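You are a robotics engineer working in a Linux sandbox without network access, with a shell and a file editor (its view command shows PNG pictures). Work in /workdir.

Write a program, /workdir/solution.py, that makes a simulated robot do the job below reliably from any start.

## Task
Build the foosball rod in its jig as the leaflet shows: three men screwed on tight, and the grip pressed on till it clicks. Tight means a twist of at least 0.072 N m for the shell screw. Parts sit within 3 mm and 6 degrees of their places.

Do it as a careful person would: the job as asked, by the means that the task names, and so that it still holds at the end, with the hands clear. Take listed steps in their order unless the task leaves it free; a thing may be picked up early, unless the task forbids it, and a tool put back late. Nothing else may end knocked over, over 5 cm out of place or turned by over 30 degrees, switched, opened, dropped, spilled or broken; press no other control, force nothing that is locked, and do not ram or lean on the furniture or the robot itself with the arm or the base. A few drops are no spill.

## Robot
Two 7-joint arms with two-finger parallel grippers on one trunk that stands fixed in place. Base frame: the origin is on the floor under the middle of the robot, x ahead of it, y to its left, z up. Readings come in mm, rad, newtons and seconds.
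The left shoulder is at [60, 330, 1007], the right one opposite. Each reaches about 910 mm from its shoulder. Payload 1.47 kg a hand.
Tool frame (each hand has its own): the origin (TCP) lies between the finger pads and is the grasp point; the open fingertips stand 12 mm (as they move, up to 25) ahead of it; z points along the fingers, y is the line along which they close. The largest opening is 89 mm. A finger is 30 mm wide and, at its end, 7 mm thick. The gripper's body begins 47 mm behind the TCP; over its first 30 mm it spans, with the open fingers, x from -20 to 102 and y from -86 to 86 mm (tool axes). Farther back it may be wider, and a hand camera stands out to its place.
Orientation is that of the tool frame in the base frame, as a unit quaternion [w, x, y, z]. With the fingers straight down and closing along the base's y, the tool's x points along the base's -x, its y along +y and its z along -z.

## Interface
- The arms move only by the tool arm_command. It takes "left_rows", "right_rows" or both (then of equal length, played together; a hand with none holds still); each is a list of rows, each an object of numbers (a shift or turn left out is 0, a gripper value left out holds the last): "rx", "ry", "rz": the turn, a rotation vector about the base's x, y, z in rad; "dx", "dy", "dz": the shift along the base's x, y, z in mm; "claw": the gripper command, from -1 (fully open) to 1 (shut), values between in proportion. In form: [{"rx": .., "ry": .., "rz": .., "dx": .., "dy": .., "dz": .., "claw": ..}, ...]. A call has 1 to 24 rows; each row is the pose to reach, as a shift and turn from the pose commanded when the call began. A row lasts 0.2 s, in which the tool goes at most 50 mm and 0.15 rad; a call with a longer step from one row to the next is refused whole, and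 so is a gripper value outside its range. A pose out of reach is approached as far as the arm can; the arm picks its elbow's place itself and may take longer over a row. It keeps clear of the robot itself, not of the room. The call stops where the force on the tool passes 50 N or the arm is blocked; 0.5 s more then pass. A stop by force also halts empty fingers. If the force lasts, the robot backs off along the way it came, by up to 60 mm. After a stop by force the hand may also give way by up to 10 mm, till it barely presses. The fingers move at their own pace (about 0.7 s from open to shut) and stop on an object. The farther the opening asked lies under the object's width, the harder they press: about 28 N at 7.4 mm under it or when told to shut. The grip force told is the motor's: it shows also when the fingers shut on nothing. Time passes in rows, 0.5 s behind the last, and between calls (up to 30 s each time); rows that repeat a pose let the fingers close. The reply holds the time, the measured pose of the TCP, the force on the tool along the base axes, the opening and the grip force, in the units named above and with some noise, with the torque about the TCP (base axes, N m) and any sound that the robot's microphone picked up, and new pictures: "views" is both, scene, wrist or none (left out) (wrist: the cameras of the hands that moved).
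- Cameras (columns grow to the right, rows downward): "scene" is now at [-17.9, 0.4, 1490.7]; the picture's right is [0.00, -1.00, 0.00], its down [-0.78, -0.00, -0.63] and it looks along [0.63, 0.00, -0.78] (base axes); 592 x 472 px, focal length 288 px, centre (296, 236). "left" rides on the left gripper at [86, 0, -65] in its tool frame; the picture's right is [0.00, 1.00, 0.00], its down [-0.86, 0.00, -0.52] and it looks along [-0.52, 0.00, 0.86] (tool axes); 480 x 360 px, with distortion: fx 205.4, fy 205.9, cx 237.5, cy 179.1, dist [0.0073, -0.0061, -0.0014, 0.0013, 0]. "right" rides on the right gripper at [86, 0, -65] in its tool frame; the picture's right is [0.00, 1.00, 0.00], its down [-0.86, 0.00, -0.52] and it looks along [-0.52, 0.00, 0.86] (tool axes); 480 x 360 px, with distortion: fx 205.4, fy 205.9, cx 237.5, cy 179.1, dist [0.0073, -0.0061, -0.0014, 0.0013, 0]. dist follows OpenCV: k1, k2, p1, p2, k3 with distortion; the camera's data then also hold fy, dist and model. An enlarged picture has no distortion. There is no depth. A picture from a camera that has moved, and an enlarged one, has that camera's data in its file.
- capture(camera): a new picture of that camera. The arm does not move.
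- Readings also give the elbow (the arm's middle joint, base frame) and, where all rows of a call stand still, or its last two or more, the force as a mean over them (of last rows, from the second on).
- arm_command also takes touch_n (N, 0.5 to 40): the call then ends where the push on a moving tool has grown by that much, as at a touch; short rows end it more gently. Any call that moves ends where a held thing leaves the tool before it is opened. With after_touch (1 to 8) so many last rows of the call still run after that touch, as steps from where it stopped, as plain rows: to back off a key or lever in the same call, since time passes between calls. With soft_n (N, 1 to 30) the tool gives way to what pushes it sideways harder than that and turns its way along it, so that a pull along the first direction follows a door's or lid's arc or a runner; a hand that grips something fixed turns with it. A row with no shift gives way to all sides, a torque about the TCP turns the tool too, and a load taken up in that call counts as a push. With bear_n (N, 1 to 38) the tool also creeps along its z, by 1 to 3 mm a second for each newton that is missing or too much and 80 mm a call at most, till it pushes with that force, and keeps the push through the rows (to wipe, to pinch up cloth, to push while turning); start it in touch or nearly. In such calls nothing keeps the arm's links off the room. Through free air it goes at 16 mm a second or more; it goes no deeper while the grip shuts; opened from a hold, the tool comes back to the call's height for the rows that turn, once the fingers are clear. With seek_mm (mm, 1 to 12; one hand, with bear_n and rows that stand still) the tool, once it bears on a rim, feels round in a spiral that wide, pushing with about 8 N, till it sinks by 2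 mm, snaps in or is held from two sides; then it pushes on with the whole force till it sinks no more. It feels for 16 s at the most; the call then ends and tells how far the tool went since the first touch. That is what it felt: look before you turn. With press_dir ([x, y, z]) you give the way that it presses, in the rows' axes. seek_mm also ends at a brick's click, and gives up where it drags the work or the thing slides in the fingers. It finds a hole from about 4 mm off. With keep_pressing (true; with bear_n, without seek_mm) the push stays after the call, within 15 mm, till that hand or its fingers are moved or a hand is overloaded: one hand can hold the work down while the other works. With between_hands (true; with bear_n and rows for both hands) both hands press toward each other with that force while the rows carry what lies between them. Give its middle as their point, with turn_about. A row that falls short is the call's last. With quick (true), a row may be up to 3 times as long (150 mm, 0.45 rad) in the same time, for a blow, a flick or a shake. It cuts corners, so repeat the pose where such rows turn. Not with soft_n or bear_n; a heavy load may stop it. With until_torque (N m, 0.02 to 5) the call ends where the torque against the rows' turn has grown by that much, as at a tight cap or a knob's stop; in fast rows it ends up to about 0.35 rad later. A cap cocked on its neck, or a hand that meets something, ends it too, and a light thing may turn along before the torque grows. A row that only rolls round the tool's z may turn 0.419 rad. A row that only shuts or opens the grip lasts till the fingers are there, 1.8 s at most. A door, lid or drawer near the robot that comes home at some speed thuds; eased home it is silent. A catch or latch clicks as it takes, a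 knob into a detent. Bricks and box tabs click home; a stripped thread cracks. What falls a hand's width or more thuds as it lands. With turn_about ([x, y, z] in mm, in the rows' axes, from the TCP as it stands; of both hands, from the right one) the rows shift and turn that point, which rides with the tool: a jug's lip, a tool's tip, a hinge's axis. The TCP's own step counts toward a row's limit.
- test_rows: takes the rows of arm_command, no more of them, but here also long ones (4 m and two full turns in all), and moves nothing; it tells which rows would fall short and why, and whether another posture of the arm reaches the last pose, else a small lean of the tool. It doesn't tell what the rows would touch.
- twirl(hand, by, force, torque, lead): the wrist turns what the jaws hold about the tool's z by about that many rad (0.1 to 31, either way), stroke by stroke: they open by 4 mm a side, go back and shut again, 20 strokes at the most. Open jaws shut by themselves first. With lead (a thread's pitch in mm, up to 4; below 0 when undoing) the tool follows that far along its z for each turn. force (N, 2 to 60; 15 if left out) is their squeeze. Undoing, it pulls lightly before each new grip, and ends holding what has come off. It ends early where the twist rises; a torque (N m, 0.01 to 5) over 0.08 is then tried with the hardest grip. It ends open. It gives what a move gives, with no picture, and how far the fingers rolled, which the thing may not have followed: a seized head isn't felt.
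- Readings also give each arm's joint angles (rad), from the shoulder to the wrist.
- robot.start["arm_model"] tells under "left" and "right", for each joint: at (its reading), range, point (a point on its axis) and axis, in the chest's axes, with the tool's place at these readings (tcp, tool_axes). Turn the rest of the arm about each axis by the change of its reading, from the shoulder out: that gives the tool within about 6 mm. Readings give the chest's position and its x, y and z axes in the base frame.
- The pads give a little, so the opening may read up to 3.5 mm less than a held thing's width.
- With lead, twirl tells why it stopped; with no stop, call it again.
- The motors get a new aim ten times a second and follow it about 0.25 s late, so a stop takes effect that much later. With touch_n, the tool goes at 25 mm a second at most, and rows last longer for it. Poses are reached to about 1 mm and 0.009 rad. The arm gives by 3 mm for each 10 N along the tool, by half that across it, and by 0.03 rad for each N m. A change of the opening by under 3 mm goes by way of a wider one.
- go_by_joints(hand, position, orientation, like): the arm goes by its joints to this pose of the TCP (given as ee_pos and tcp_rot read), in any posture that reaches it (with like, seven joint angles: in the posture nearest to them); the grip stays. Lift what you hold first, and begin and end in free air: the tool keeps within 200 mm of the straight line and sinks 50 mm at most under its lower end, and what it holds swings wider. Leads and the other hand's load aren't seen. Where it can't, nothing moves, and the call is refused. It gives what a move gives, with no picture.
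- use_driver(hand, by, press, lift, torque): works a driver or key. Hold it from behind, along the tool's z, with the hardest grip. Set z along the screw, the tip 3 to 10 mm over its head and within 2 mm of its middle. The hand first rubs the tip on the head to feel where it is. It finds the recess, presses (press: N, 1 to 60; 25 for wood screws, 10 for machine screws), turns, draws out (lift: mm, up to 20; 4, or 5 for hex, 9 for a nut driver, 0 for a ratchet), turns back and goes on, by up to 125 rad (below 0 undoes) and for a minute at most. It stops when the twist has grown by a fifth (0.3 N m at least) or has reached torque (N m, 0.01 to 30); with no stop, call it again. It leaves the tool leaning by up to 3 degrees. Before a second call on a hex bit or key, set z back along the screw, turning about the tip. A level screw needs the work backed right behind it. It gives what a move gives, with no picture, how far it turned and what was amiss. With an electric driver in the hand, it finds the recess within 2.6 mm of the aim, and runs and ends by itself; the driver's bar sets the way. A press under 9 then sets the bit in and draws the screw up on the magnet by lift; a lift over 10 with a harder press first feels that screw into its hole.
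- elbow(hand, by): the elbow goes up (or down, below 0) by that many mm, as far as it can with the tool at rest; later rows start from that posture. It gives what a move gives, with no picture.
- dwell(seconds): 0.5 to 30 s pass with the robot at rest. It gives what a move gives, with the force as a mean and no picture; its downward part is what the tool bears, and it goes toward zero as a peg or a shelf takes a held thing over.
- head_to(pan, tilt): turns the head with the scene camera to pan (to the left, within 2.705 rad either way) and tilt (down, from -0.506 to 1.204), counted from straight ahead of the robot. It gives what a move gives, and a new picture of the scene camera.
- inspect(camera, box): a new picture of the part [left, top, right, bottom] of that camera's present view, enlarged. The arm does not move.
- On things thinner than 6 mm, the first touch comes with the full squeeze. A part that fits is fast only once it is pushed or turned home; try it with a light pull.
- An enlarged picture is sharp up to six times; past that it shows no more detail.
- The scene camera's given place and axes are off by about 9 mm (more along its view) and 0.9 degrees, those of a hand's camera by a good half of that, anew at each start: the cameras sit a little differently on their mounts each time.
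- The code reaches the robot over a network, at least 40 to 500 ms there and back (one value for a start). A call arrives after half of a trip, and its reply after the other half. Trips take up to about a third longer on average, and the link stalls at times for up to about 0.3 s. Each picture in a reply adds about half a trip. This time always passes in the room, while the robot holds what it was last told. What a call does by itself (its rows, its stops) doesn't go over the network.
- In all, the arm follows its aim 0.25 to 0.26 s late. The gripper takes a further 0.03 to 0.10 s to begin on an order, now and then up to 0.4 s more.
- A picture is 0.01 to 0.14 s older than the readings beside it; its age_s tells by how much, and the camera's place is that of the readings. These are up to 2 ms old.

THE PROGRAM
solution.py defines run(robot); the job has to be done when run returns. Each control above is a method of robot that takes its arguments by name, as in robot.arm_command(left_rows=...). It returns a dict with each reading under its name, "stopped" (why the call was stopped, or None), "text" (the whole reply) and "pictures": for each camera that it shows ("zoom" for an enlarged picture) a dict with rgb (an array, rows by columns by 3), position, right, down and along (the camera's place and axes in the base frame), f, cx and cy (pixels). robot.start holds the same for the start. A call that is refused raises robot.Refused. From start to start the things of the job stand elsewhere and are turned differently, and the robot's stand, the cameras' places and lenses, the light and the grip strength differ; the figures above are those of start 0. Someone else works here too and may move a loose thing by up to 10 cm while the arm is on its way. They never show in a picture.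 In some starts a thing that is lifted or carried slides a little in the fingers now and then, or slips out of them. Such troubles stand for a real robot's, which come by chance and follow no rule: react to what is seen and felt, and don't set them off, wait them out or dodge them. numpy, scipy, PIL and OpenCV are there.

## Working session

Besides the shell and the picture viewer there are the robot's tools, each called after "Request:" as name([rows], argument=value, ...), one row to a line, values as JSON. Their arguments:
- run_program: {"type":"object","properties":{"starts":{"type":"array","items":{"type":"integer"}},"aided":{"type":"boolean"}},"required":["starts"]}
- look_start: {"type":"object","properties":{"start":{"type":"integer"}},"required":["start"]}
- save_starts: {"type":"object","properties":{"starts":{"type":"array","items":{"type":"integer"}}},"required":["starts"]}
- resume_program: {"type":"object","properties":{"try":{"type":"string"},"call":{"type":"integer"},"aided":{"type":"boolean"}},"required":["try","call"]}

Start 0 reads:
time: 0.0
left_ee_pos: [452.8, 224.1, 1085.1]
left_tcp_rot: [0.0, 0.0, 1.0, 0.0]
left_contact_force: [-0.6, 0.4, 0.3]
left_ft_torque: [-0.02, -0.02, -0.01]
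left_gripper_width: 88.6
left_grasp_force: 0.0
left_joint angles: [1.114, -0.337, -0.707, 1.95, -0.218, 1.454, -2.683]
left_elbow: [65.4, 397.4, 1297.3]
right_ee_pos: [444.8, -127.8, 1016.7]
right_tcp_rot: [0.0, 0.0, 1.0, 0.0]
right_contact_force: [0.5, 0.2, 0.1]
right_ft_torque: [0.0, -0.02, -0.01]
right_gripper_width: 88.8
right_grasp_force: 0.1
right_joint angles: [0.82, -0.152, -0.316, 2.054, -0.049, 1.232, -2.616]
right_elbow: [75.8, -339.7, 1304.8]
chest position: [-0.1, 0.1, 1007.1]
chest axes: [[1.0, -0.0002, 0.0], [0.0002, 1.0, 0.0], [0.0, 0.0, 1.0]]
head pan, tilt: [0.005, 0.892]
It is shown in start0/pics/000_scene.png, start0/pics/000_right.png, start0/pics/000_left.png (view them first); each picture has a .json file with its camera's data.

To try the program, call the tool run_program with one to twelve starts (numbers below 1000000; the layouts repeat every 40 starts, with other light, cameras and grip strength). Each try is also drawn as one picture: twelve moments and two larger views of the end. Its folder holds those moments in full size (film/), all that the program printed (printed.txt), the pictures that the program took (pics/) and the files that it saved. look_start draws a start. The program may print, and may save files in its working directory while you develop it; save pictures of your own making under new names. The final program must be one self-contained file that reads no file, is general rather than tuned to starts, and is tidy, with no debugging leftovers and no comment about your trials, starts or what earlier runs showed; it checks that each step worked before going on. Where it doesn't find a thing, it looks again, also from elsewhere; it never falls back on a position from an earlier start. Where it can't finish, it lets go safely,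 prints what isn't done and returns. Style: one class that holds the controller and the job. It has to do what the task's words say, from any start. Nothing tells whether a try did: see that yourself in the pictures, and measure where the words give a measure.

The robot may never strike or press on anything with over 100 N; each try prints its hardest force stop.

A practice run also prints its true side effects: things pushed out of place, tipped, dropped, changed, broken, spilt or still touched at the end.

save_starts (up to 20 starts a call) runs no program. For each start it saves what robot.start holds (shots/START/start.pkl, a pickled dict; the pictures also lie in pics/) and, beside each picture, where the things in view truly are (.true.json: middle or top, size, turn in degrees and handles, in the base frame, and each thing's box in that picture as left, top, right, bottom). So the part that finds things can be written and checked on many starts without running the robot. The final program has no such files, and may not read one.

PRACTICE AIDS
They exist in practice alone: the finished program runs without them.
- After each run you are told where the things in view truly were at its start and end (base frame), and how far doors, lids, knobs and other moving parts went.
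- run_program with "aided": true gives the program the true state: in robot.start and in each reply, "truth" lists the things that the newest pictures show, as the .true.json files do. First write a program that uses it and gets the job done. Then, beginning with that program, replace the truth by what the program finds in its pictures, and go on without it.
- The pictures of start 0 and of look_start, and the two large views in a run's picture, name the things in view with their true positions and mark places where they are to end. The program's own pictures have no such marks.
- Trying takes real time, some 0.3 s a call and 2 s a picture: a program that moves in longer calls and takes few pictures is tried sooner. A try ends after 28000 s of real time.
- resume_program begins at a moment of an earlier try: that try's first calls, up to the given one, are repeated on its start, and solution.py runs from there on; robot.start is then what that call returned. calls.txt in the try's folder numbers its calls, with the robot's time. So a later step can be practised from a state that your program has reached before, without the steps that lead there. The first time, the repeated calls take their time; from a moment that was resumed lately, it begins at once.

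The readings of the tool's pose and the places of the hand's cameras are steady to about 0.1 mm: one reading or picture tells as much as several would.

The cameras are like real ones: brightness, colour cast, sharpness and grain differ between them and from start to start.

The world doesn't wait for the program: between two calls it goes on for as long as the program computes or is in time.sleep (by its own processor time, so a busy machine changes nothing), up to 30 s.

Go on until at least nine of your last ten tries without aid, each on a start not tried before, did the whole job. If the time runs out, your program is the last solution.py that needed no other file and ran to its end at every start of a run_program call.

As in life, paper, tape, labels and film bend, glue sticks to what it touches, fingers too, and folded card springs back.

```bash
cd /workdir; ls -laR . | head -50; cat start0/pics/*.json; nproc; free -g; python3 -c "import numpy, scipy, cv2, PIL; print(numpy.__version__, scipy.__version__, cv2.__version__, PIL.__version__)"; python3 --version
```

```text
.:
total 16
drwxr-xr-x  4 agent agent 4096 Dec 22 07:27 .
drwxr-xr-x 22 root  root  4096 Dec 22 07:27 ..
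drwxr-xr-x  2 agent agent 4096 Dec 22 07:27 pics
drwxr-xr-x  3 agent agent 4096 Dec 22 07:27 start0

./pics:
total 8
drwxr-xr-x 2 agent agent 4096 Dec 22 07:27 .
drwxr-xr-x 4 agent agent 4096 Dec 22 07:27 ..

./start0:
total 12
drwxr-xr-x 3 agent agent 4096 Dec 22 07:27 .
drwxr-xr-x 4 agent agent 4096 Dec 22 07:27 ..
drwxr-xr-x 2 agent agent 4096 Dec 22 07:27 pics

./start0/pics:
total 808
drwxr-xr-x 2 agent agent   4096 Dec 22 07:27 .
drwxr-xr-x 3 agent agent   4096 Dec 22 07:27 ..
-rw-r--r-- 1 agent agent    272 Jan  1  1970 000_left.json
-rw-r--r-- 1 agent agent 204860 Jan  1  1970 000_left.png
-rw-r--r-- 1 agent agent    273 Jan  1  1970 000_right.json
-rw-r--r-- 1 agent agent 218980 Jan  1  1970 000_right.png
-rw-r--r-- 1 agent agent    191 Jan  1  1970 000_scene.json
-rw-r--r-- 1 agent agent 373084 Jan  1  1970 000_scene.png
{"position": [366.8, 224.4, 1149.1], "right": [0.0011, 1.0, 0.0015], "down": [0.8564, -0.0018, 0.5163], "along": [0.5163, 0.0007, -0.8564], "f": 205.4, "cx": 237.5, "cy": 179.1, "fy": 205.9, "dist": [0.0073, -0.0061, -0.0014, 0.0013, 0], "model": "radial", "age_s": 0.118}{"position": [359.1, -127.1, 1081.1], "right": [0.0013, 1.0, 0.0017], "down": [0.8564, -0.0019, 0.5163], "along": [0.5163, 0.0008, -0.8564], "f": 205.4, "cx": 237.5, "cy": 179.1, "fy": 205.9, "dist": [0.0073, -0.0061, -0.0014, 0.0013, 0], "model": "radial", "age_s": 0.118}{"position": [-17.9, 0.4, 1490.7], "right": [0.0044, -1.0, 0.0], "down": [-0.7781, -0.0034, -0.6281], "along": [0.6281, 0.0027, -0.7781], "f": 287.8, "cx": 296.0, "cy": 236.0, "age_s": 0.109}2
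               total        used        free      shared  buff/cache   available
Mem:               3           0           3           0           0           3
Swap:              0           0           0
2.3.5 1.16.1 4.12.0 12.3.0
Python 3.13.15
```

View /workdir/start0/pics/000_scene.png

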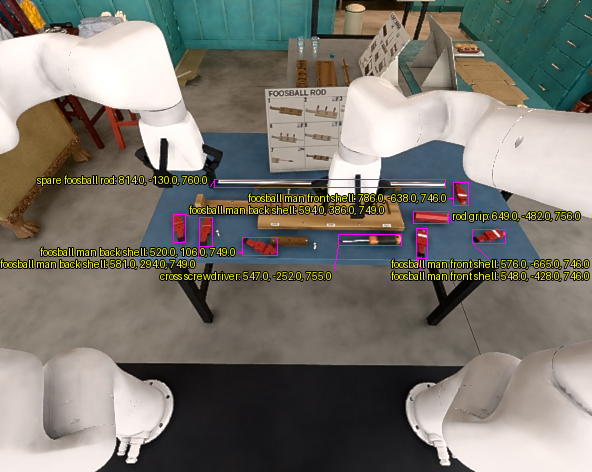

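View /workdir/start0/pics/000_right.png

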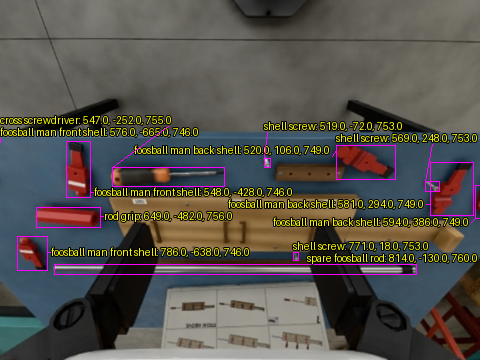

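View /workdir/start0/pics/000_left.png

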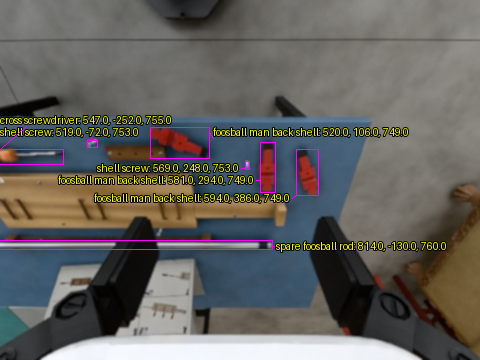

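Request:
save_starts(starts=[0,1,2,3,4,5,6,7,8,9,10,11,12,13,14,15,16,17,18,19])

```text
shots/0: start.pkl, pics/000_scene.true.json, pics/000_right.true.json, pics/000_left.true.json
shots/1: start.pkl, pics/000_scene.true.json, pics/000_right.true.json, pics/000_left.true.json
shots/2: start.pkl, pics/000_scene.true.json, pics/000_right.true.json, pics/000_left.true.json
shots/3: start.pkl, pics/000_scene.true.json, pics/000_right.true.json, pics/000_left.true.json
shots/4: start.pkl, pics/000_scene.true.json, pics/000_right.true.json, pics/000_left.true.json
shots/5: start.pkl, pics/000_scene.true.json, pics/000_right.true.json, pics/000_left.true.json
shots/6: start.pkl, pics/000_scene.true.json, pics/000_right.true.json, pics/000_left.true.json
shots/7: start.pkl, pics/000_scene.true.json, pics/000_right.true.json, pics/000_left.true.json
shots/8: start.pkl, pics/000_scene.true.json, pics/000_right.true.json, pics/000_left.true.json
shots/9: start.pkl, pics/000_scene.true.json, pics/000_right.true.json, pics/000_left.true.json
shots/10: start.pkl, pics/000_scene.true.json, pics/000_right.true.json, pics/000_left.true.json
shots/11: start.pkl, pics/000_scene.true.json, pics/000_right.true.json, pics/000_left.true.json
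shots/12: start.pkl, pics/000_scene.true.json, pics/000_right.true.json, pics/000_left.true.json
shots/13: start.pkl, pics/000_scene.true.json, pics/000_right.true.json, pics/000_left.true.json
shots/14: start.pkl, pics/000_scene.true.json, pics/000_right.true.json, pics/000_left.true.json
shots/15: start.pkl, pics/000_scene.true.json, pics/000_right.true.json, pics/000_left.true.json
shots/16: start.pkl, pics/000_scene.true.json, pics/000_right.true.json, pics/000_left.true.json
shots/17: start.pkl, pics/000_scene.true.json, pics/000_right.true.json, pics/000_left.true.json
shots/18: start.pkl, pics/000_scene.true.json, pics/000_right.true.json, pics/000_left.true.json
shots/19: start.pkl, pics/000_scene.true.json, pics/000_right.true.json, pics/000_left.true.json
```

```bash
cd /workdir; ls -R shots | head -30; cat shots/0/pics/*scene.true.json 2>/dev/null || find . -name "*.true.json" | head
```

```text
shots:
0
1
10
11
12
13
14
15
16
17
18
19
2
3
4
5
6
7
8
9

shots/0:
pics
start.pkl

shots/0/pics:
000_left.json
000_left.png
000_left.true.json
{"time_s": 0.0, "things": [{"name": "foosball man back shell", "centre": [520.0, 106.0, 749.0], "size": [32.0, 121.0, 18.0], "yaw": 156.0, "tilt": 0, "foot_top_z": [740.0, 758.0], "box": [242, 237, 277, 255]}, {"name": "foosball man front shell", "centre": [576.0, -665.0, 746.0], "size": [32.0, 121.0, 13.0], "yaw": -164.0, "tilt": 0, "foot_top_z": [740.0, 753.0], "box": [472, 229, 505, 243]}, {"name": "foosball man back shell", "centre": [594.0, 386.0, 749.0], "size": [32.0, 121.0, 18.0], "yaw": -67.0, "tilt": 0, "foot_top_z": [740.0, 758.0], "box": [173, 214, 185, 242]}, {"name": "foosball man front shell", "centre": [548.0, -428.0, 746.0], "size": [32.0, 121.0, 13.0], "yaw": -106.0, "tilt": 0, "foot_top_z": [740.0, 753.0], "box":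 [416, 228, 427, 258]}, {"name": "foosball man back shell", "centre": [581.0, 294.0, 749.0], "size": [32.0, 121.0, 18.0], "yaw": -87.0, "tilt": 0, "foot_top_z": [740.0, 758.0], "box": [199, 217, 212, 246]}, {"name": "foosball man front shell", "centre": [786.0, -638.0, 746.0], "size": [32.0, 121.0, 13.0], "yaw": 83.0, "tilt": 0, "foot_top_z": [740.0, 753.0], "box": [453, 182, 468, 205]}, {"name": "spare foosball rod", "centre": [814.0, -130.0, 760.0], "size": [23.0, 23.0, 900.0], "yaw": 180.0, "tilt": 90, "foot_top_z": [747.0, 773.0], "box": [214, 179, 445, 187]}, {"name": "shell screw", "centre": [569.0, 248.0, 753.0], "size": [9.0, 9.0, 26.0], "yaw": -50.0, "tilt": 0, "foot_top_z": [740.0, 766.0]}, {"name": "shell screw", "centre": [519.0, -72.0, 753.0], "size": [9.0, 9.0, 26.0], "yaw": 107.0, "tilt": 0, "foot_top_z": [740.0, 766.0]}, {"name": "shell screw", "centre": [771.0, 18.0, 753.0], "size": [9.0, 9.0, 26.0], "yaw": -69.0, "tilt": 0, "foot_top_z": [740.0, 766.0]}, {"name": "rod grip", "centre": [649.0, -482.0, 756.0], "size": [31.0, 31.0, 110.0], "yaw": -26.0, "tilt": 90, "foot_top_z": [740.0, 771.0], "box": [413, 211, 448, 223]}, {"name": "cross screwdriver", "centre": [547.0, -252.0, 755.0], "size": [204.0, 34.0, 31.0], "yaw": 92.0, "tilt": 0, "foot_top_z": [740.0, 771.0], "handles": [[549.0, -309.0, 755.0]], "box": [338, 234, 401, 245]}]}
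```

```bash
cd /workdir; ls; python3 - <<'E'
import pickle,json
s=pickle.load(open('shots/0/start.pkl','rb'))
for k,v in s.items():
    if k=='pictures':
        for c,p in v.items(): print(c,{a:(b if a!='rgb' else b.shape) for a,b in p.items()})
    else: print(k,':',v)
E
```

```text
pics
shots
start0
stopped : None
text : time: 0.0
left_ee_pos: [452.8, 224.1, 1085.1]
left_tcp_rot: [0.0, 0.0, 1.0, 0.0]
left_contact_force: [-0.6, 0.4, 0.3]
left_ft_torque: [-0.02, -0.02, -0.01]
left_gripper_width: 88.6
left_grasp_force: 0.0
left_joint angles: [1.114, -0.337, -0.707, 1.95, -0.218, 1.454, -2.683]
left_elbow: [65.4, 397.4, 1297.3]
right_ee_pos: [444.8, -127.8, 1016.7]
right_tcp_rot: [0.0, 0.0, 1.0, 0.0]
right_contact_force: [0.5, 0.2, 0.1]
right_ft_torque: [0.0, -0.02, -0.01]
right_gripper_width: 88.8
right_grasp_force: 0.1
right_joint angles: [0.82, -0.152, -0.316, 2.054, -0.049, 1.232, -2.616]
right_elbow: [75.8, -339.7, 1304.8]
chest position: [-0.1, 0.1, 1007.1]
chest axes: [[1.0, -0.0002, 0.0], [0.0002, 1.0, 0.0], [0.0, 0.0, 1.0]]
head pan, tilt: [0.005, 0.892]
time : 0.0
left_ee_pos : [452.8, 224.1, 1085.1]
left_tcp_rot : [0.0, 0.0, 1.0, 0.0]
left_contact_force : [-0.6, 0.4, 0.3]
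left_ft_torque : [-0.02, -0.02, -0.01]
left_gripper_width : 88.6
left_grasp_force : 0.0
left_joint angles : [1.114, -0.337, -0.707, 1.95, -0.218, 1.454, -2.683]
left_elbow : [65.4, 397.4, 1297.3]
right_ee_pos : [444.8, -127.8, 1016.7]
right_tcp_rot : [0.0, 0.0, 1.0, 0.0]
right_contact_force : [0.5, 0.2, 0.1]
right_ft_torque : [0.0, -0.02, -0.01]
right_gripper_width : 88.8
right_grasp_force : 0.1
right_joint angles : [0.82, -0.152, -0.316, 2.054, -0.049, 1.232, -2.616]
right_elbow : [75.8, -339.7, 1304.8]
chest position : [-0.1, 0.1, 1007.1]
chest axes : [[1.0, -0.0002, 0.0], [0.0002, 1.0, 0.0], [0.0, 0.0, 1.0]]
head pan, tilt : [0.005, 0.892]
scene {'position': array([-1.7900e+01,  4.0000e-01,  1.4907e+03]), 'right': array([ 0.0044, -1.    ,  0.    ]), 'down': array([-0.7781, -0.0034, -0.6281]), 'along': array([ 0.6281,  0.0027, -0.7781]), 'f': 287.8, 'cx': 296.0, 'cy': 236.0, 'age_s': 0.109, 'rgb': (472, 592, 3)}
right {'position': array([ 359.1, -127.1, 1081.1]), 'right': array([0.0013, 1.    , 0.0017]), 'down': array([ 0.8564, -0.0019,  0.5163]), 'along': array([ 5.163e-01,  8.000e-04, -8.564e-01]), 'f': 205.4, 'cx': 237.5, 'cy': 179.1, 'fy': 205.9, 'dist': array([ 0.0073, -0.0061, -0.0014,  0.0013,  0.    ]), 'model': 'radial', 'age_s': 0.118, 'rgb': (360, 480, 3)}
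left {'position': array([ 366.8,  224.4, 1149.1]), 'right': array([0.0011, 1.    , 0.0015]), 'down': array([ 0.8564, -0.0018,  0.5163]), 'along': array([ 5.163e-01,  7.000e-04, -8.564e-01]), 'f': 205.4, 'cx': 237.5, 'cy': 179.1, 'fy': 205.9, 'dist': array([ 0.0073, -0.0061, -0.0014,  0.0013,  0.    ]), 'model': 'radial', 'age_s': 0.118, 'rgb': (360, 480, 3)}
arm_model : {'left': {'at': [1.11335, -0.33598, -0.70738, 1.94988, -0.21747, 1.45403, -2.68187], 'range': [[-3.05433, 3.05433], [-2.02458, 2.05949], [-3.05433, 3.05433], [-0.05236, 3.15905], [-3.05433, 3.05433], [-1.65806, 3.10669], [-3.05433, 3.05433]], 'point': [[60.0, 330.0, 0.0], [60.0, 330.0, 0.0], [17.3, 416.7, 276.6], [64.6, 398.0, 289.8], [384.7, 258.0, 325.0], [384.7, 258.0, 325.0], [452.8, 224.3, 228.0]], 'axis': [[0.0, 0.0, -1.0], [0.8972, 0.4417, 0.0], [0.1456, -0.2959, -0.9441], [0.4109, 0.8861, -0.2143], [-0.89, 0.4409, 0.1166], [0.4439, 0.8961, 0.0], [0.0, 0.0, 1.0]], 'slides': [False, False, False, False, False, False, False], 'tcp': [452.8, 224.3, 78.2], 'tool_axes': [[-1.0, 0.0002, 0.0], [0.0002, 1.0, 0.0], [0.0, 0.0, -1.0]]}, 'right': {'at': [0.82048, -0.15149, -0.31503, 2.05408, -0.04957, 1.2322, -2.61625], 'range': [[-3.05433, 3.05433], [-2.02458, 2.05949], [-3.05433, 3.05433], [-0.05236, 3.15905], [-3.05433, 3.05433], [-1.65806, 3.10669], [-3.05433, 3.05433]], 'point': [[60.0, -330.0, 0.0], [60.0, -330.0, 0.0], [29.8, -362.4, 289.6], [75.4, -337.4, 297.2], [379.1, -165.8, 256.4], [379.1, -165.8, 256.4], [444.8, -127.7, 159.4]], 'axis': [[0.0, 0.0, 1.0], [-0.7315, 0.6819, 0.0], [-0.1029, -0.1104, 0.9885], [-0.4866, 0.8724, 0.0468], [0.816, 0.473, -0.3322], [-0.5015, 0.8652, 0.0], [0.0, 0.0, -1.0]], 'slides': [False, False, False, False, False, False, False], 'tcp': [444.8, -127.7, 9.6], 'tool_axes':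 [[-1.0, 0.0002, 0.0], [0.0002, 1.0, 0.0], [0.0, 0.0, -1.0]]}}
```

Request:
save_starts(starts=[20,21,22,23,24,25,26,27,28,29])

```text
shots/20: start.pkl, pics/000_scene.true.json, pics/000_right.true.json, pics/000_left.true.json
shots/21: start.pkl, pics/000_scene.true.json, pics/000_right.true.json, pics/000_left.true.json
shots/22: start.pkl, pics/000_scene.true.json, pics/000_right.true.json, pics/000_left.true.json
shots/23: start.pkl, pics/000_scene.true.json, pics/000_right.true.json, pics/000_left.true.json
shots/24: start.pkl, pics/000_scene.true.json, pics/000_right.true.json, pics/000_left.true.json
shots/25: start.pkl, pics/000_scene.true.json, pics/000_right.true.json, pics/000_left.true.json
shots/26: start.pkl, pics/000_scene.true.json, pics/000_right.true.json, pics/000_left.true.json
shots/27: start.pkl, pics/000_scene.true.json, pics/000_right.true.json, pics/000_left.true.json
shots/28: start.pkl, pics/000_scene.true.json, pics/000_right.true.json, pics/000_left.true.json
shots/29: start.pkl, pics/000_scene.true.json, pics/000_right.true.json, pics/000_left.true.json
```

```bash
cd /workdir; mkdir -p dev; python3 - <<'E'
import pickle,json,numpy as np,cv2
from PIL import Image
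ims=[]
for i in range(12):
    s=pickle.load(open(f'shots/{i}/start.pkl','rb'))
    im=s['pictures']['scene']['rgb'][60:300,90:540]
    ims.append(im)
rows=[np.hstack(ims[i*3:i*3+3]) for i in range(4)]
Image.fromarray(np.vstack(rows)).save('dev/m.png')
for i in range(30):
    s=pickle.load(open(f'shots/{i}/start.pkl','rb'))
    print(i,s['left_ee_pos'],s['right_ee_pos'],s['chest position'],s['head pan, tilt'],s['pictures']['scene']['position'],s['pictures']['scene']['f'],s['pictures']['left']['f'],s['pictures']['left']['dist'])
E
cat > solution.py <<'E'
import numpy as np
def run(robot):
    s=robot.start
    print(s.get('truth'))
    def mv(l,r):
        n=12
        dl=np.array(l)-np.array(s['left_ee_pos']); dr=np.array(r)-np.array(s['right_ee_pos'])
        return robot.arm_command(left_rows=[dict(dx=dl[0]*(i+1)/n,dy=dl[1]*(i+1)/n,dz=dl[2]*(i+1)/n) for i in range(n)],right_rows=[dict(dx=dr[0]*(i+1)/n,dy=dr[1]*(i+1)/n,dz=dr[2]*(i+1)/n) for i in range(n)],views='both')
    r=mv([350,480,1050],[350,-520,1050])
    print(r['text'])
    print(r.get('truth'))
    r=robot.inspect(camera='scene',box=[255,80,375,180]); print(r['text'])
    robot.inspect(camera='scene',box=[260,85,320,135])
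    robot.inspect(camera='scene',box=[310,85,370,135])
    robot.inspect(camera='scene',box=[260,125,320,175])
    robot.inspect(camera='scene',box=[310,125,370,175])
    robot.inspect(camera='scene',box=[170,165,290,265])
    robot.inspect(camera='scene',box=[280,165,400,265])
    r=robot.inspect(camera='scene',box=[390,165,510,265])
    print({k:(v if k!='rgb' else v.shape) for k,v in r['pictures']['zoom'].items()})
    print(r.keys())
E
```

```text
0 [452.8, 224.1, 1085.1] [444.8, -127.8, 1016.7] [-0.1, 0.1, 1007.1] [0.005, 0.892] [-1.7900e+01  4.0000e-01  1.4907e+03] 287.8 205.4 [ 0.0073 -0.0061 -0.0014  0.0013  0.    ]
1 [473.6, 224.2, 1008.3] [407.7, -219.0, 1032.8] [-0.0, 0.0, 1007.0] [-0.098, 0.84] [ -15.1   -8.6 1495.2] 272.4 205.4 [ 0.0073 -0.0061 -0.0014  0.0013  0.    ]
2 [432.5, 165.2, 1046.7] [444.1, -131.0, 1038.7] [-0.1, 0.0, 1007.2] [-0.129, 0.873] [ -17.6  -11.  1492.2] 245.4 205.4 [ 0.0073 -0.0061 -0.0014  0.0013  0.    ]
3 [409.3, 330.2, 1036.1] [390.6, -29.7, 1086.4] [-0.2, 0.0, 1007.3] [0.073, 0.93] [ -20.8    5.9 1487.5] 272.3 205.4 [ 0.0073 -0.0061 -0.0014  0.0013  0.    ]
4 [418.8, 331.2, 1017.0] [388.3, -51.0, 1087.9] [0.0, -0.0, 1006.9] [0.007, 0.93] [-2.0600e+01  5.0000e-01  1.4875e+03] 256.9 205.4 [ 0.0073 -0.0061 -0.0014  0.0013  0.    ]
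5 [388.8, 251.3, 1101.5] [386.4, -63.9, 1052.5] [-0.1, -0.1, 1007.0] [0.073, 0.901] [ -15.6    6.4 1485.9] 247.1 205.4 [ 0.0073 -0.0061 -0.0014  0.0013  0.    ]
6 [430.6, 315.8, 999.0] [459.1, -58.3, 1016.6] [0.2, -0.1, 1006.9] [-0.016, 0.881] [-1.7400e+01 -1.3000e+00  1.4915e+03] 225.5 205.4 [ 0.0073 -0.0061 -0.0014  0.0013  0.    ]
7 [454.9, 424.5, 1008.9] [453.8, -91.1, 1049.0] [0.1, 0.1, 1007.1] [0.073, 0.85] [ -15.6    6.3 1494.4] 238.6 205.4 [ 0.0073 -0.0061 -0.0014  0.0013  0.    ]
8 [421.2, 191.6, 1042.8] [447.8, -116.9, 1020.1] [-0.1, 0.1, 1007.0] [-0.106, 0.878] [ -17.6   -9.  1491.9] 252.8 205.4 [ 0.0073 -0.0061 -0.0014  0.0013  0.    ]
9 [472.9, 330.8, 1057.2] [385.7, -67.9, 1079.0] [0.1, -0.1, 1006.9] [-0.122, 0.925] [ -20.8  -10.  1487.9] 258.1 205.4 [ 0.0073 -0.0061 -0.0014  0.0013  0.    ]
10 [399.3, 234.1, 1066.3] [382.9, -82.7, 1067.3] [0.1, 0.1, 1007.1] [-0.063, 0.873] [ -16.9   -5.4 1492.4] 243.2 205.4 [ 0.0073 -0.0061 -0.0014  0.0013  0.    ]
11 [484.3, 386.3, 994.7] [457.5, -69.6, 1003.4] [-0.0, 0.1, 1007.1] [0.082, 0.843] [ -15.2    7.1 1494.9] 235.3 205.4 [ 0.0073 -0.0061 -0.0014  0.0013  0.    ]
12 [374.9, 271.1, 1065.2] [389.7, -39.4, 1073.0] [0.1, -0.1, 1006.9] [0.01, 0.918] [-1.9700e+01  8.0000e-01  1.4886e+03] 278.0 205.4 [ 0.0073 -0.0061 -0.0014  0.0013  0.    ]
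13 [451.6, 415.3, 1088.1] [452.2, -98.4, 1051.3] [0.0, 0.1, 1007.0] [-0.061, 0.941] [ -21.3   -4.8 1486.7] 253.1 205.4 [ 0.0073 -0.0061 -0.0014  0.0013  0.    ]
14 [372.7, 274.3, 1104.2] [462.6, -5.9, 1023.9] [-0.0, 0.0, 1006.9] [0.04, 0.834] [ -14.5    3.6 1495.6] 247.4 205.4 [ 0.0073 -0.0061 -0.0014  0.0013  0.    ]
15 [444.1, 268.9, 1018.6] [454.7, -86.3, 1010.6] [0.0, 0.1, 1007.0] [-0.086, 0.654] [  -5.6   -8.3 1512.2] 255.4 205.4 [ 0.0073 -0.0061 -0.0014  0.0013  0.    ]
16 [403.5, 226.4, 1038.2] [439.9, -143.2, 1042.0] [-0.2, -0.1, 1007.1] [-0.098, 0.916] [ -20.    -8.1 1488.6] 302.1 205.4 [ 0.0073 -0.0061 -0.0014  0.0013  0.    ]
17 [465.4, 423.1, 1101.1] [459.3, -56.8, 1001.4] [0.1, -0.0, 1006.9] [0.051, 0.911] [ -19.4    4.1 1489.1] 224.8 205.4 [ 0.0073 -0.0061 -0.0014  0.0013  0.    ]
18 [389.9, 249.3, 1104.0] [380.1, -93.9, 1085.1] [0.0, -0.1, 1006.9] [0.023, 0.859] [ -15.9    2.  1493.5] 242.0 205.4 [ 0.0073 -0.0061 -0.0014  0.0013  0.    ]
19 [395.2, 359.3, 1089.0] [456.3, -77.1, 1015.8] [-0.1, -0.0, 1007.2] [0.007, 0.824] [-1.3900e+01  6.0000e-01  1.4965e+03] 293.2 205.4 [ 0.0073 -0.0061 -0.0014  0.0013  0.    ]
20 [414.7, 205.9, 1040.7] [386.3, -65.6, 1070.9] [0.0, 0.0, 1006.8] [-0.04, 0.92] [ -17.8   -3.4 1485.6] 263.9 205.4 [ 0.0073 -0.0061 -0.0014  0.0013  0.    ]
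21 [430.1, 170.7, 1019.9] [371.8, -122.6, 1096.6] [-0.0, -0.1, 1007.0] [-0.031, 0.855] [ -15.7   -2.6 1493.8] 252.8 205.4 [ 0.0073 -0.0061 -0.0014  0.0013  0.    ]
22 [436.3, 154.2, 1046.3] [370.5, -127.1, 1079.2] [0.1, 0.1, 1006.9] [-0.089, 0.948] [ -22.    -7.2 1486.2] 302.4 205.4 [ 0.0073 -0.0061 -0.0014  0.0013  0.    ]
23 [549.6, 304.8, 1015.2] [388.3, -51.7, 1093.9] [0.1, 0.0, 1007.1] [-0.033, 0.887] [ -17.7   -2.9 1491.1] 285.4 205.4 [ 0.0073 -0.0061 -0.0014  0.0013  0.    ]
24 [430.3, 398.6, 1009.0] [516.9, -74.4, 1044.9] [-0.0, 0.2, 1007.0] [0.033, 0.88] [ -17.3    2.8 1491.7] 304.1 205.4 [ 0.0073 -0.0061 -0.0014  0.0013  0.    ]
25 [426.7, 486.9, 1104.0] [462.4, -15.6, 1086.9] [-0.1, -0.2, 1007.0] [0.075, 0.89] [ -18.2    6.4 1490.8] 261.0 205.4 [ 0.0073 -0.0061 -0.0014  0.0013  0.    ]
26 [421.0, 192.2, 1011.1] [420.5, -193.4, 1077.6] [-0.1, -0.1, 1006.9] [-0.133, 0.948] [ -22.5  -10.6 1486.1] 243.0 205.4 [ 0.0073 -0.0061 -0.0014  0.0013  0.    ]
27 [421.4, 191.6, 1059.4] [378.8, -99.8, 1101.3] [0.0, 0.0, 1007.1] [-0.037, 0.822] [ -13.8   -3.2 1496.7] 276.5 205.4 [ 0.0073 -0.0061 -0.0014  0.0013  0.    ]
28 [468.0, 437.6, 1008.9] [390.2, -32.3, 1093.5] [0.1, 0.0, 1006.9] [0.047, 0.962] [ -22.8    3.7 1485. ] 261.3 205.4 [ 0.0073 -0.0061 -0.0014  0.0013  0.    ]
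29 [429.1, 358.7, 1082.6] [460.3, -48.1, 1044.2] [-0.2, -0.0, 1007.2] [0.117, 0.873] [ -17.4    9.9 1492.3] 257.8 205.4 [ 0.0073 -0.0061 -0.0014  0.0013  0.    ]
```

View /workdir/dev/m.png

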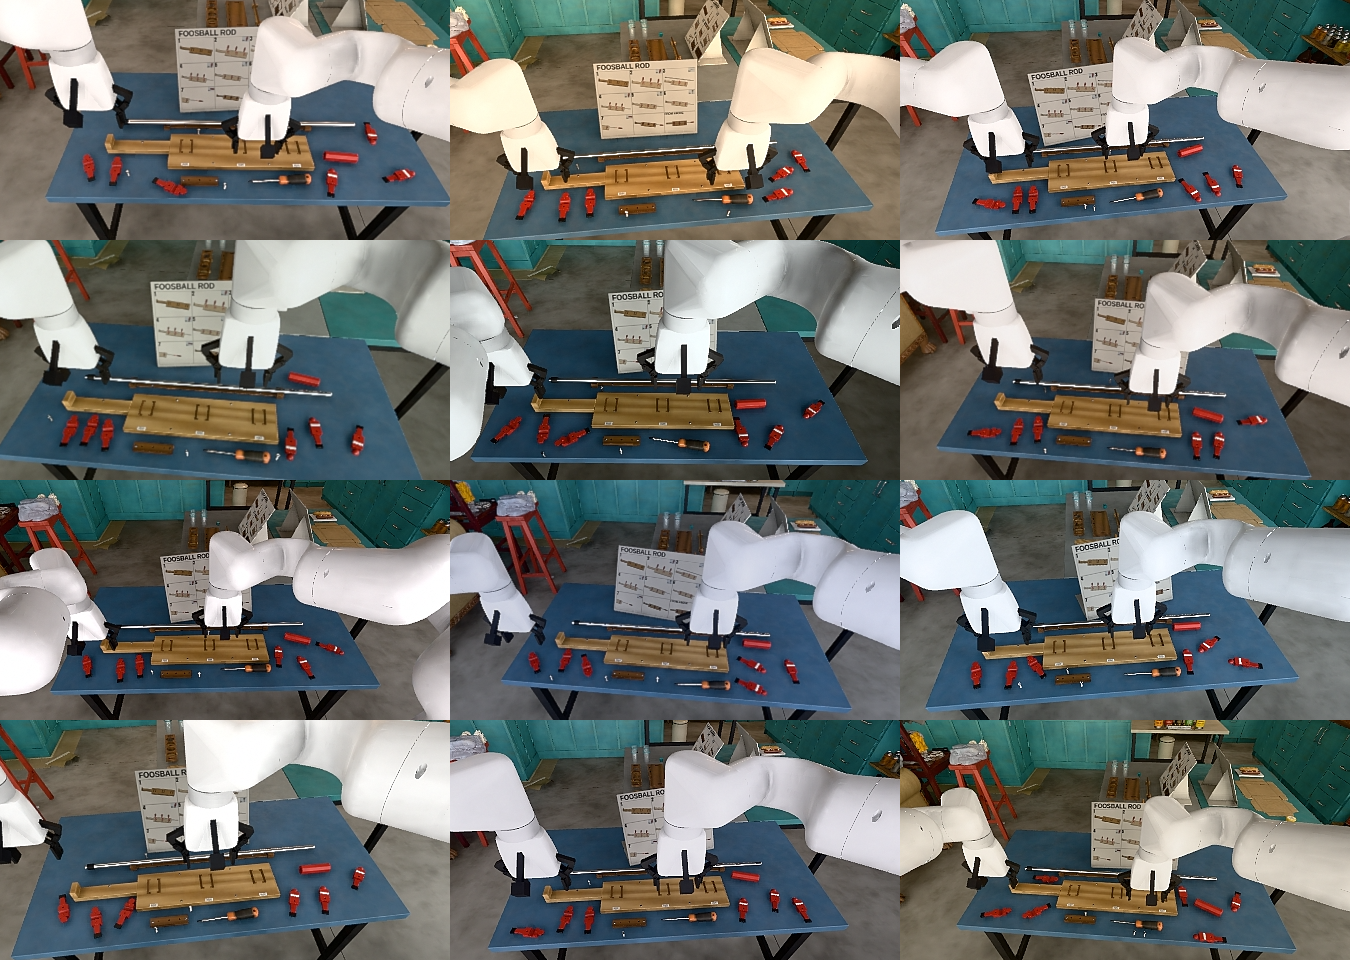

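Request:
run_program(starts=[0], aided=true)

```text
start 0: the program ran to its end; ended at 10 s after 9 calls; force stops 0; side effects: none; picture: runs/003_start0/film.png
truly, at the start (base frame, mm): foosball man back shell middle [520.0, 106.0, 749.0], turned 156.0 degrees; foosball man front shell middle [576.0, -665.0, 746.0], turned -164.0 degrees; foosball man back shell middle [594.0, 386.0, 749.0], turned -67.0 degrees; foosball man front shell middle [548.0, -428.0, 746.0], turned -106.0 degrees; foosball man back shell middle [581.0, 294.0, 749.0], turned -87.0 degrees; foosball man front shell middle [786.0, -638.0, 746.0], turned 83.0 degrees; spare foosball rod middle [814.0, -130.0, 760.0], turned 180.0 degrees; shell screw middle [569.0, 248.0, 753.0], turned -50.0 degrees; shell screw middle [519.0, -72.0, 753.0], turned 107.0 degrees; shell screw middle [771.0, 18.0, 753.0], turned -69.0 degrees; rod grip middle [649.0, -482.0, 756.0], turned -26.0 degrees; cross screwdriver middle [547.0, -252.0, 755.0], turned 92.0 degrees
truly, at the end (base frame, mm): foosball man back shell middle [520.0, 106.0, 749.0], turned 156.0 degrees; foosball man front shell middle [576.0, -665.0, 746.0], turned -164.0 degrees; foosball man back shell middle [594.0, 386.0, 749.0], turned -67.0 degrees; foosball man front shell middle [548.0, -428.0, 746.0], turned -106.0 degrees; foosball man back shell middle [581.0, 294.0, 749.0], turned -87.0 degrees; foosball man front shell middle [786.0, -638.0, 746.0], turned 83.0 degrees; spare foosball rod middle [814.0, -130.0, 760.0], turned 180.0 degrees; shell screw middle [569.0, 248.0, 753.0], turned -50.0 degrees; shell screw middle [519.0, -72.0, 753.0], turned 107.0 degrees; shell screw middle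 [771.0, 18.0, 753.0], turned -69.0 degrees; rod grip middle [649.0, -482.0, 756.0], turned -26.0 degrees; cross screwdriver middle [547.0, -252.0, 755.0], turned 92.0 degrees
allow a turn about the tool's z of: [0.873, -6.283]
right joints allow a turn about the tool's z of: [6.283, -0.698]
chest position: [-0.1, 0.2, 1007.1]
chest axes: [[1.0, 0.0, 0.0], [0.0, 1.0, -0.0001], [0.0, 0.0001, 1.0]]
head pan, tilt: [0.005, 0.892]
[{'name': 'foosball man back shell', 'centre': [520.0, 106.0, 749.0], 'size': [32.0, 121.0, 18.0], 'yaw': 156.0, 'tilt': 0, 'foot_top_z': [740.0, 758.0]}, {'name': 'foosball man front shell', 'centre': [576.0, -665.0, 746.0], 'size': [32.0, 121.0, 13.0], 'yaw': -164.0, 'tilt': 0, 'foot_top_z': [740.0, 753.0]}, {'name': 'foosball man back shell', 'centre': [594.0, 386.0, 749.0], 'size': [32.0, 121.0, 18.0], 'yaw': -67.0, 'tilt': 0, 'foot_top_z': [740.0, 758.0]}, {'name': 'foosball man front shell', 'centre': [548.0, -428.0, 746.0], 'size': [32.0, 121.0, 13.0], 'yaw': -106.0, 'tilt': 0, 'foot_top_z': [740.0, 753.0]}, {'name': 'foosball man back shell', 'centre': [581.0, 294.0, 749.0], 'size': [32.0, 121.0, 18.0], 'yaw': -87.0, 'tilt': 0, 'foot_top_z': [740.0, 758.0]}, {'name': 'foosball man front shell', 'centre': [786.0, -638.0, 746.0], 'size': [32.0, 121.0, 13.0], 'yaw': 83.0, 'tilt': 0, 'foot_top_z': [740.0, 753.0]}, {'name': 'spare foosball rod', 'centre': [814.0, -130.0, 760.0], 'size': [23.0, 23.0, 900.0], 'yaw': 180.0, 'tilt': 90, 'foot_top_z': [747.0, 773.0]}, {'name': 'shell screw', 'centre': [569.0, 248.0, 753.0], 'size': [9.0, 9.0, 26.0], 'yaw': -50.0, 'tilt': 0, 'foot_top_z': [740.0, 766.0]}, {'name': 'shell screw', 'centre': [519.0, -72.0, 753.0], 'size': [9.0, 9.0, 26.0], 'yaw': 107.0, 'tilt': 0, 'foot_top_z': [740.0, 766.0]}, {'name':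 'shell screw', 'centre': [771.0, 18.0, 753.0], 'size': [9.0, 9.0, 26.0], 'yaw': -69.0, 'tilt': 0, 'foot_top_z': [740.0, 766.0]}, {'name': 'rod grip', 'centre': [649.0, -482.0, 756.0], 'size': [31.0, 31.0, 110.0], 'yaw': -26.0, 'tilt': 90, 'foot_top_z': [740.0, 771.0]}, {'name': 'cross screwdriver', 'centre': [547.0, -252.0, 755.0], 'size': [204.0, 34.0, 31.0], 'yaw': 92.0, 'tilt': 0, 'foot_top_z': [740.0, 771.0], 'handles': [[549.0, -309.0, 755.0]]}]
4.72 times; it has an f, cx and cy of its own
{'position': array([-1.7900e+01,  4.0000e-01,  1.4907e+03]), 'right': array([ 0.0046, -1.    ,  0.    ]), 'down': array([-0.7781, -0.0035, -0.6281]), 'along': array([ 0.6281,  0.0029, -0.7781]), 'f': 1358.2, 'cx': -430.9, 'cy': 335.1, 'age_s': 0.112, 'rgb': (472, 592, 3)}
dict_keys(['stopped', 'text', '4.72 times; it has an f, cx and cy of its own', 'truth', 'pictures'])
```

```bash
cd /workdir; ls -R runs/003_start0 | head -70; head -c 1800 runs/003_start0/printed.txt; cat runs/003_start0/calls.txt | cut -c1-300
```

```text
runs/003_start0:
calls.txt
film
film.png
pics
printed.txt
solution.py

runs/003_start0/film:
00_0s.png
01_0s.png
02_3s.png
03_3s.png
04_3s.png
05_3s.png
06_9s.png
07_9s.png
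08_9s.png
09_9s.png
10_10s.png
11_10s.png

runs/003_start0/pics:
000_left.json
000_left.png
000_right.json
000_right.png
000_scene.json
000_scene.png
001_left.json
001_left.png
001_right.json
001_right.png
001_scene.json
001_scene.png
002_zoom.json
002_zoom.png
003_zoom.json
003_zoom.png
004_zoom.json
004_zoom.png
005_zoom.json
005_zoom.png
006_zoom.json
006_zoom.png
007_zoom.json
007_zoom.png
008_zoom.json
008_zoom.png
010_zoom.json
010_zoom.png
[{'name': 'foosball man back shell', 'centre': [520.0, 106.0, 749.0], 'size': [32.0, 121.0, 18.0], 'yaw': 156.0, 'tilt': 0, 'foot_top_z': [740.0, 758.0]}, {'name': 'foosball man front shell', 'centre': [576.0, -665.0, 746.0], 'size': [32.0, 121.0, 13.0], 'yaw': -164.0, 'tilt': 0, 'foot_top_z': [740.0, 753.0]}, {'name': 'foosball man back shell', 'centre': [594.0, 386.0, 749.0], 'size': [32.0, 121.0, 18.0], 'yaw': -67.0, 'tilt': 0, 'foot_top_z': [740.0, 758.0]}, {'name': 'foosball man front shell', 'centre': [548.0, -428.0, 746.0], 'size': [32.0, 121.0, 13.0], 'yaw': -106.0, 'tilt': 0, 'foot_top_z': [740.0, 753.0]}, {'name': 'foosball man back shell', 'centre': [581.0, 294.0, 749.0], 'size': [32.0, 121.0, 18.0], 'yaw': -87.0, 'tilt': 0, 'foot_top_z': [740.0, 758.0]}, {'name': 'foosball man front shell', 'centre': [786.0, -638.0, 746.0], 'size': [32.0, 121.0, 13.0], 'yaw': 83.0, 'tilt': 0, 'foot_top_z': [740.0, 753.0]}, {'name': 'spare foosball rod', 'centre': [814.0, -130.0, 760.0], 'size': [23.0, 23.0, 900.0], 'yaw': 180.0, 'tilt': 90, 'foot_top_z': [747.0, 773.0]}, {'name': 'shell screw', 'centre': [569.0, 248.0, 753.0], 'size': [9.0, 9.0, 26.0], 'yaw': -50.0, 'tilt': 0, 'foot_top_z': [740.0, 766.0]}, {'name': 'shell screw', 'centre': [519.0, -72.0, 753.0], 'size': [9.0, 9.0, 26.0], 'yaw': 107.0, 'tilt': 0, 'foot_top_z': [740.0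, 766.0]}, {'name': 'shell screw', 'centre': [771.0, 18.0, 753.0], 'size': [9.0, 9.0, 26.0], 'yaw': -69.0, 'tilt': 0, 'foot_top_z': [740.0, 766.0]}, {'name': 'rod grip', 'centre': [649.0, -482.0, 756.0], 'size': [31.0, 31.0, 110.0], 'yaw': -26.0, 'tilt': 90, 'foot_top_z': [740.0, 771.0]}, {'name': 'cross screwdriver', 'centre': [547.0, -252.0, 755.0], 'size': [204.0, 34.0, 31.0], 'yaw': 92.0, 'tilt': 0, 'foot_top_z': [740.0, 771.0], 'handles': [[1 3.2 s arm_command
2 4.3 s inspect
3 5.0 s inspect
4 5.7 s inspect
5 6.4 s inspect
6 7.1 s inspect
7 7.8 s inspect
8 8.5 s inspect
9 9.2 s inspect
```

View /workdir/runs/003_start0/film.png

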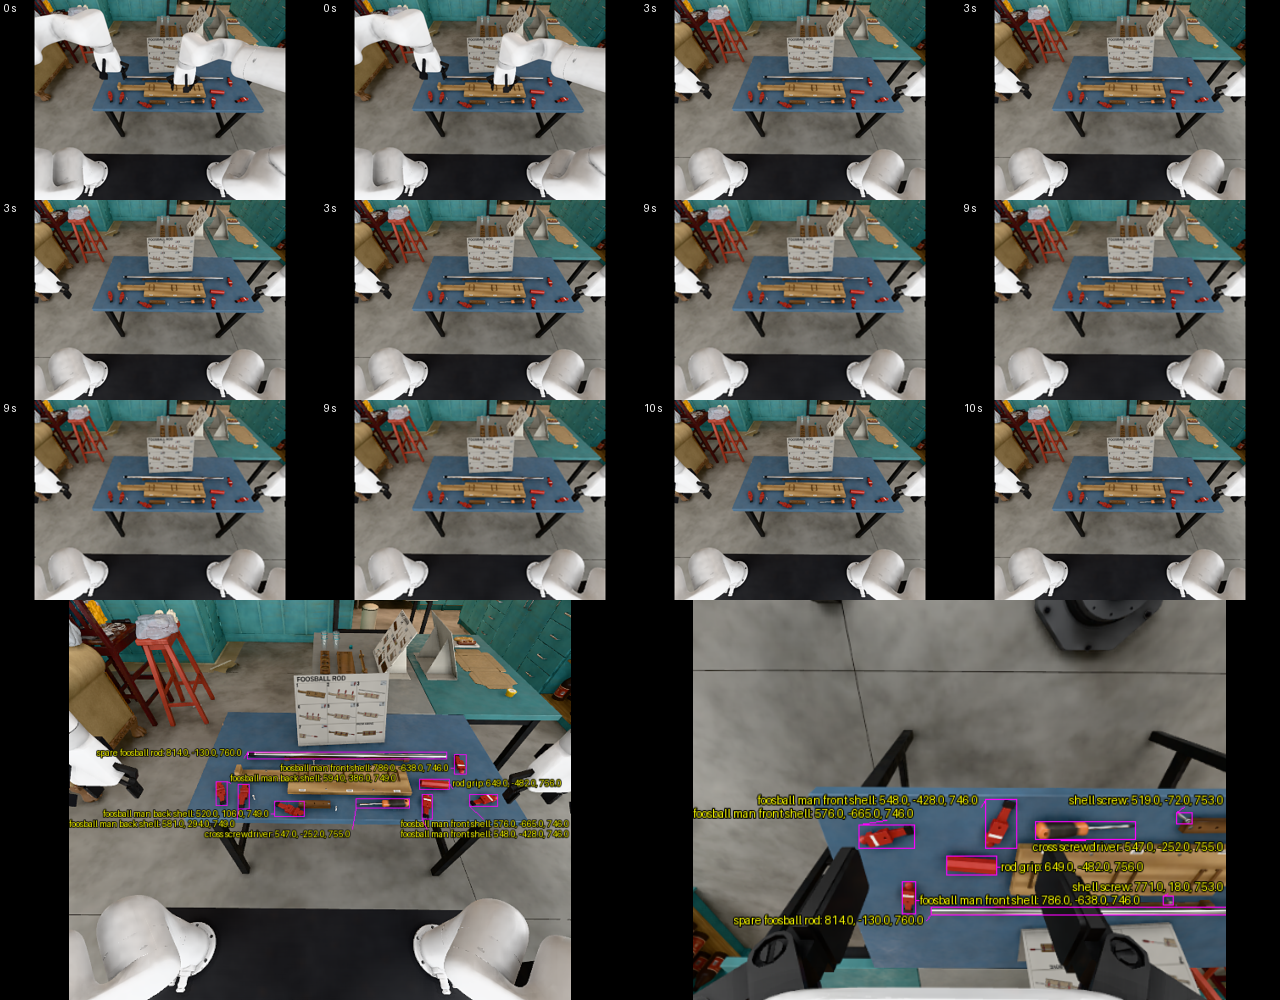

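```bash
cd /workdir; cat > dev/mont.py <<'E'
import sys,numpy as np
from PIL import Image, ImageDraw
def mont(files,cols=2,scale=1.0,out='/workdir/dev/m.png',label=True):
    ims=[Image.open(f).convert('RGB') for f in files]
    w=max(i.width for i in ims); h=max(i.height for i in ims)
    w=int(w*scale);h=int(h*scale)
    rows=(len(ims)+cols-1)//cols
    M=Image.new('RGB',(w*cols,h*rows))
    for k,(i,f) in enumerate(zip(ims,files)):
        i=i.resize((int(i.width*scale),int(i.height*scale)),Image.LANCZOS)
        if label: ImageDraw.Draw(i).text((3,3),'/'.join(f.split('/')[-3:]).replace('/pics',''),fill=(255,255,0))
        M.paste(i,((k%cols)*w,(k//cols)*h))
    M.save(out)
if __name__=='__main__':
    mont(sys.argv[3:],int(sys.argv[1]),float(sys.argv[2]))
E
python3 dev/mont.py 2 1.2 runs/003_start0/pics/00[3-6]_zoom.png; cp dev/m.png dev/m1.png; python3 dev/mont.py 2 1.2 runs/003_start0/pics/00[278]_zoom.png runs/003_start0/pics/010_zoom.png
```

```text
(no output)
```

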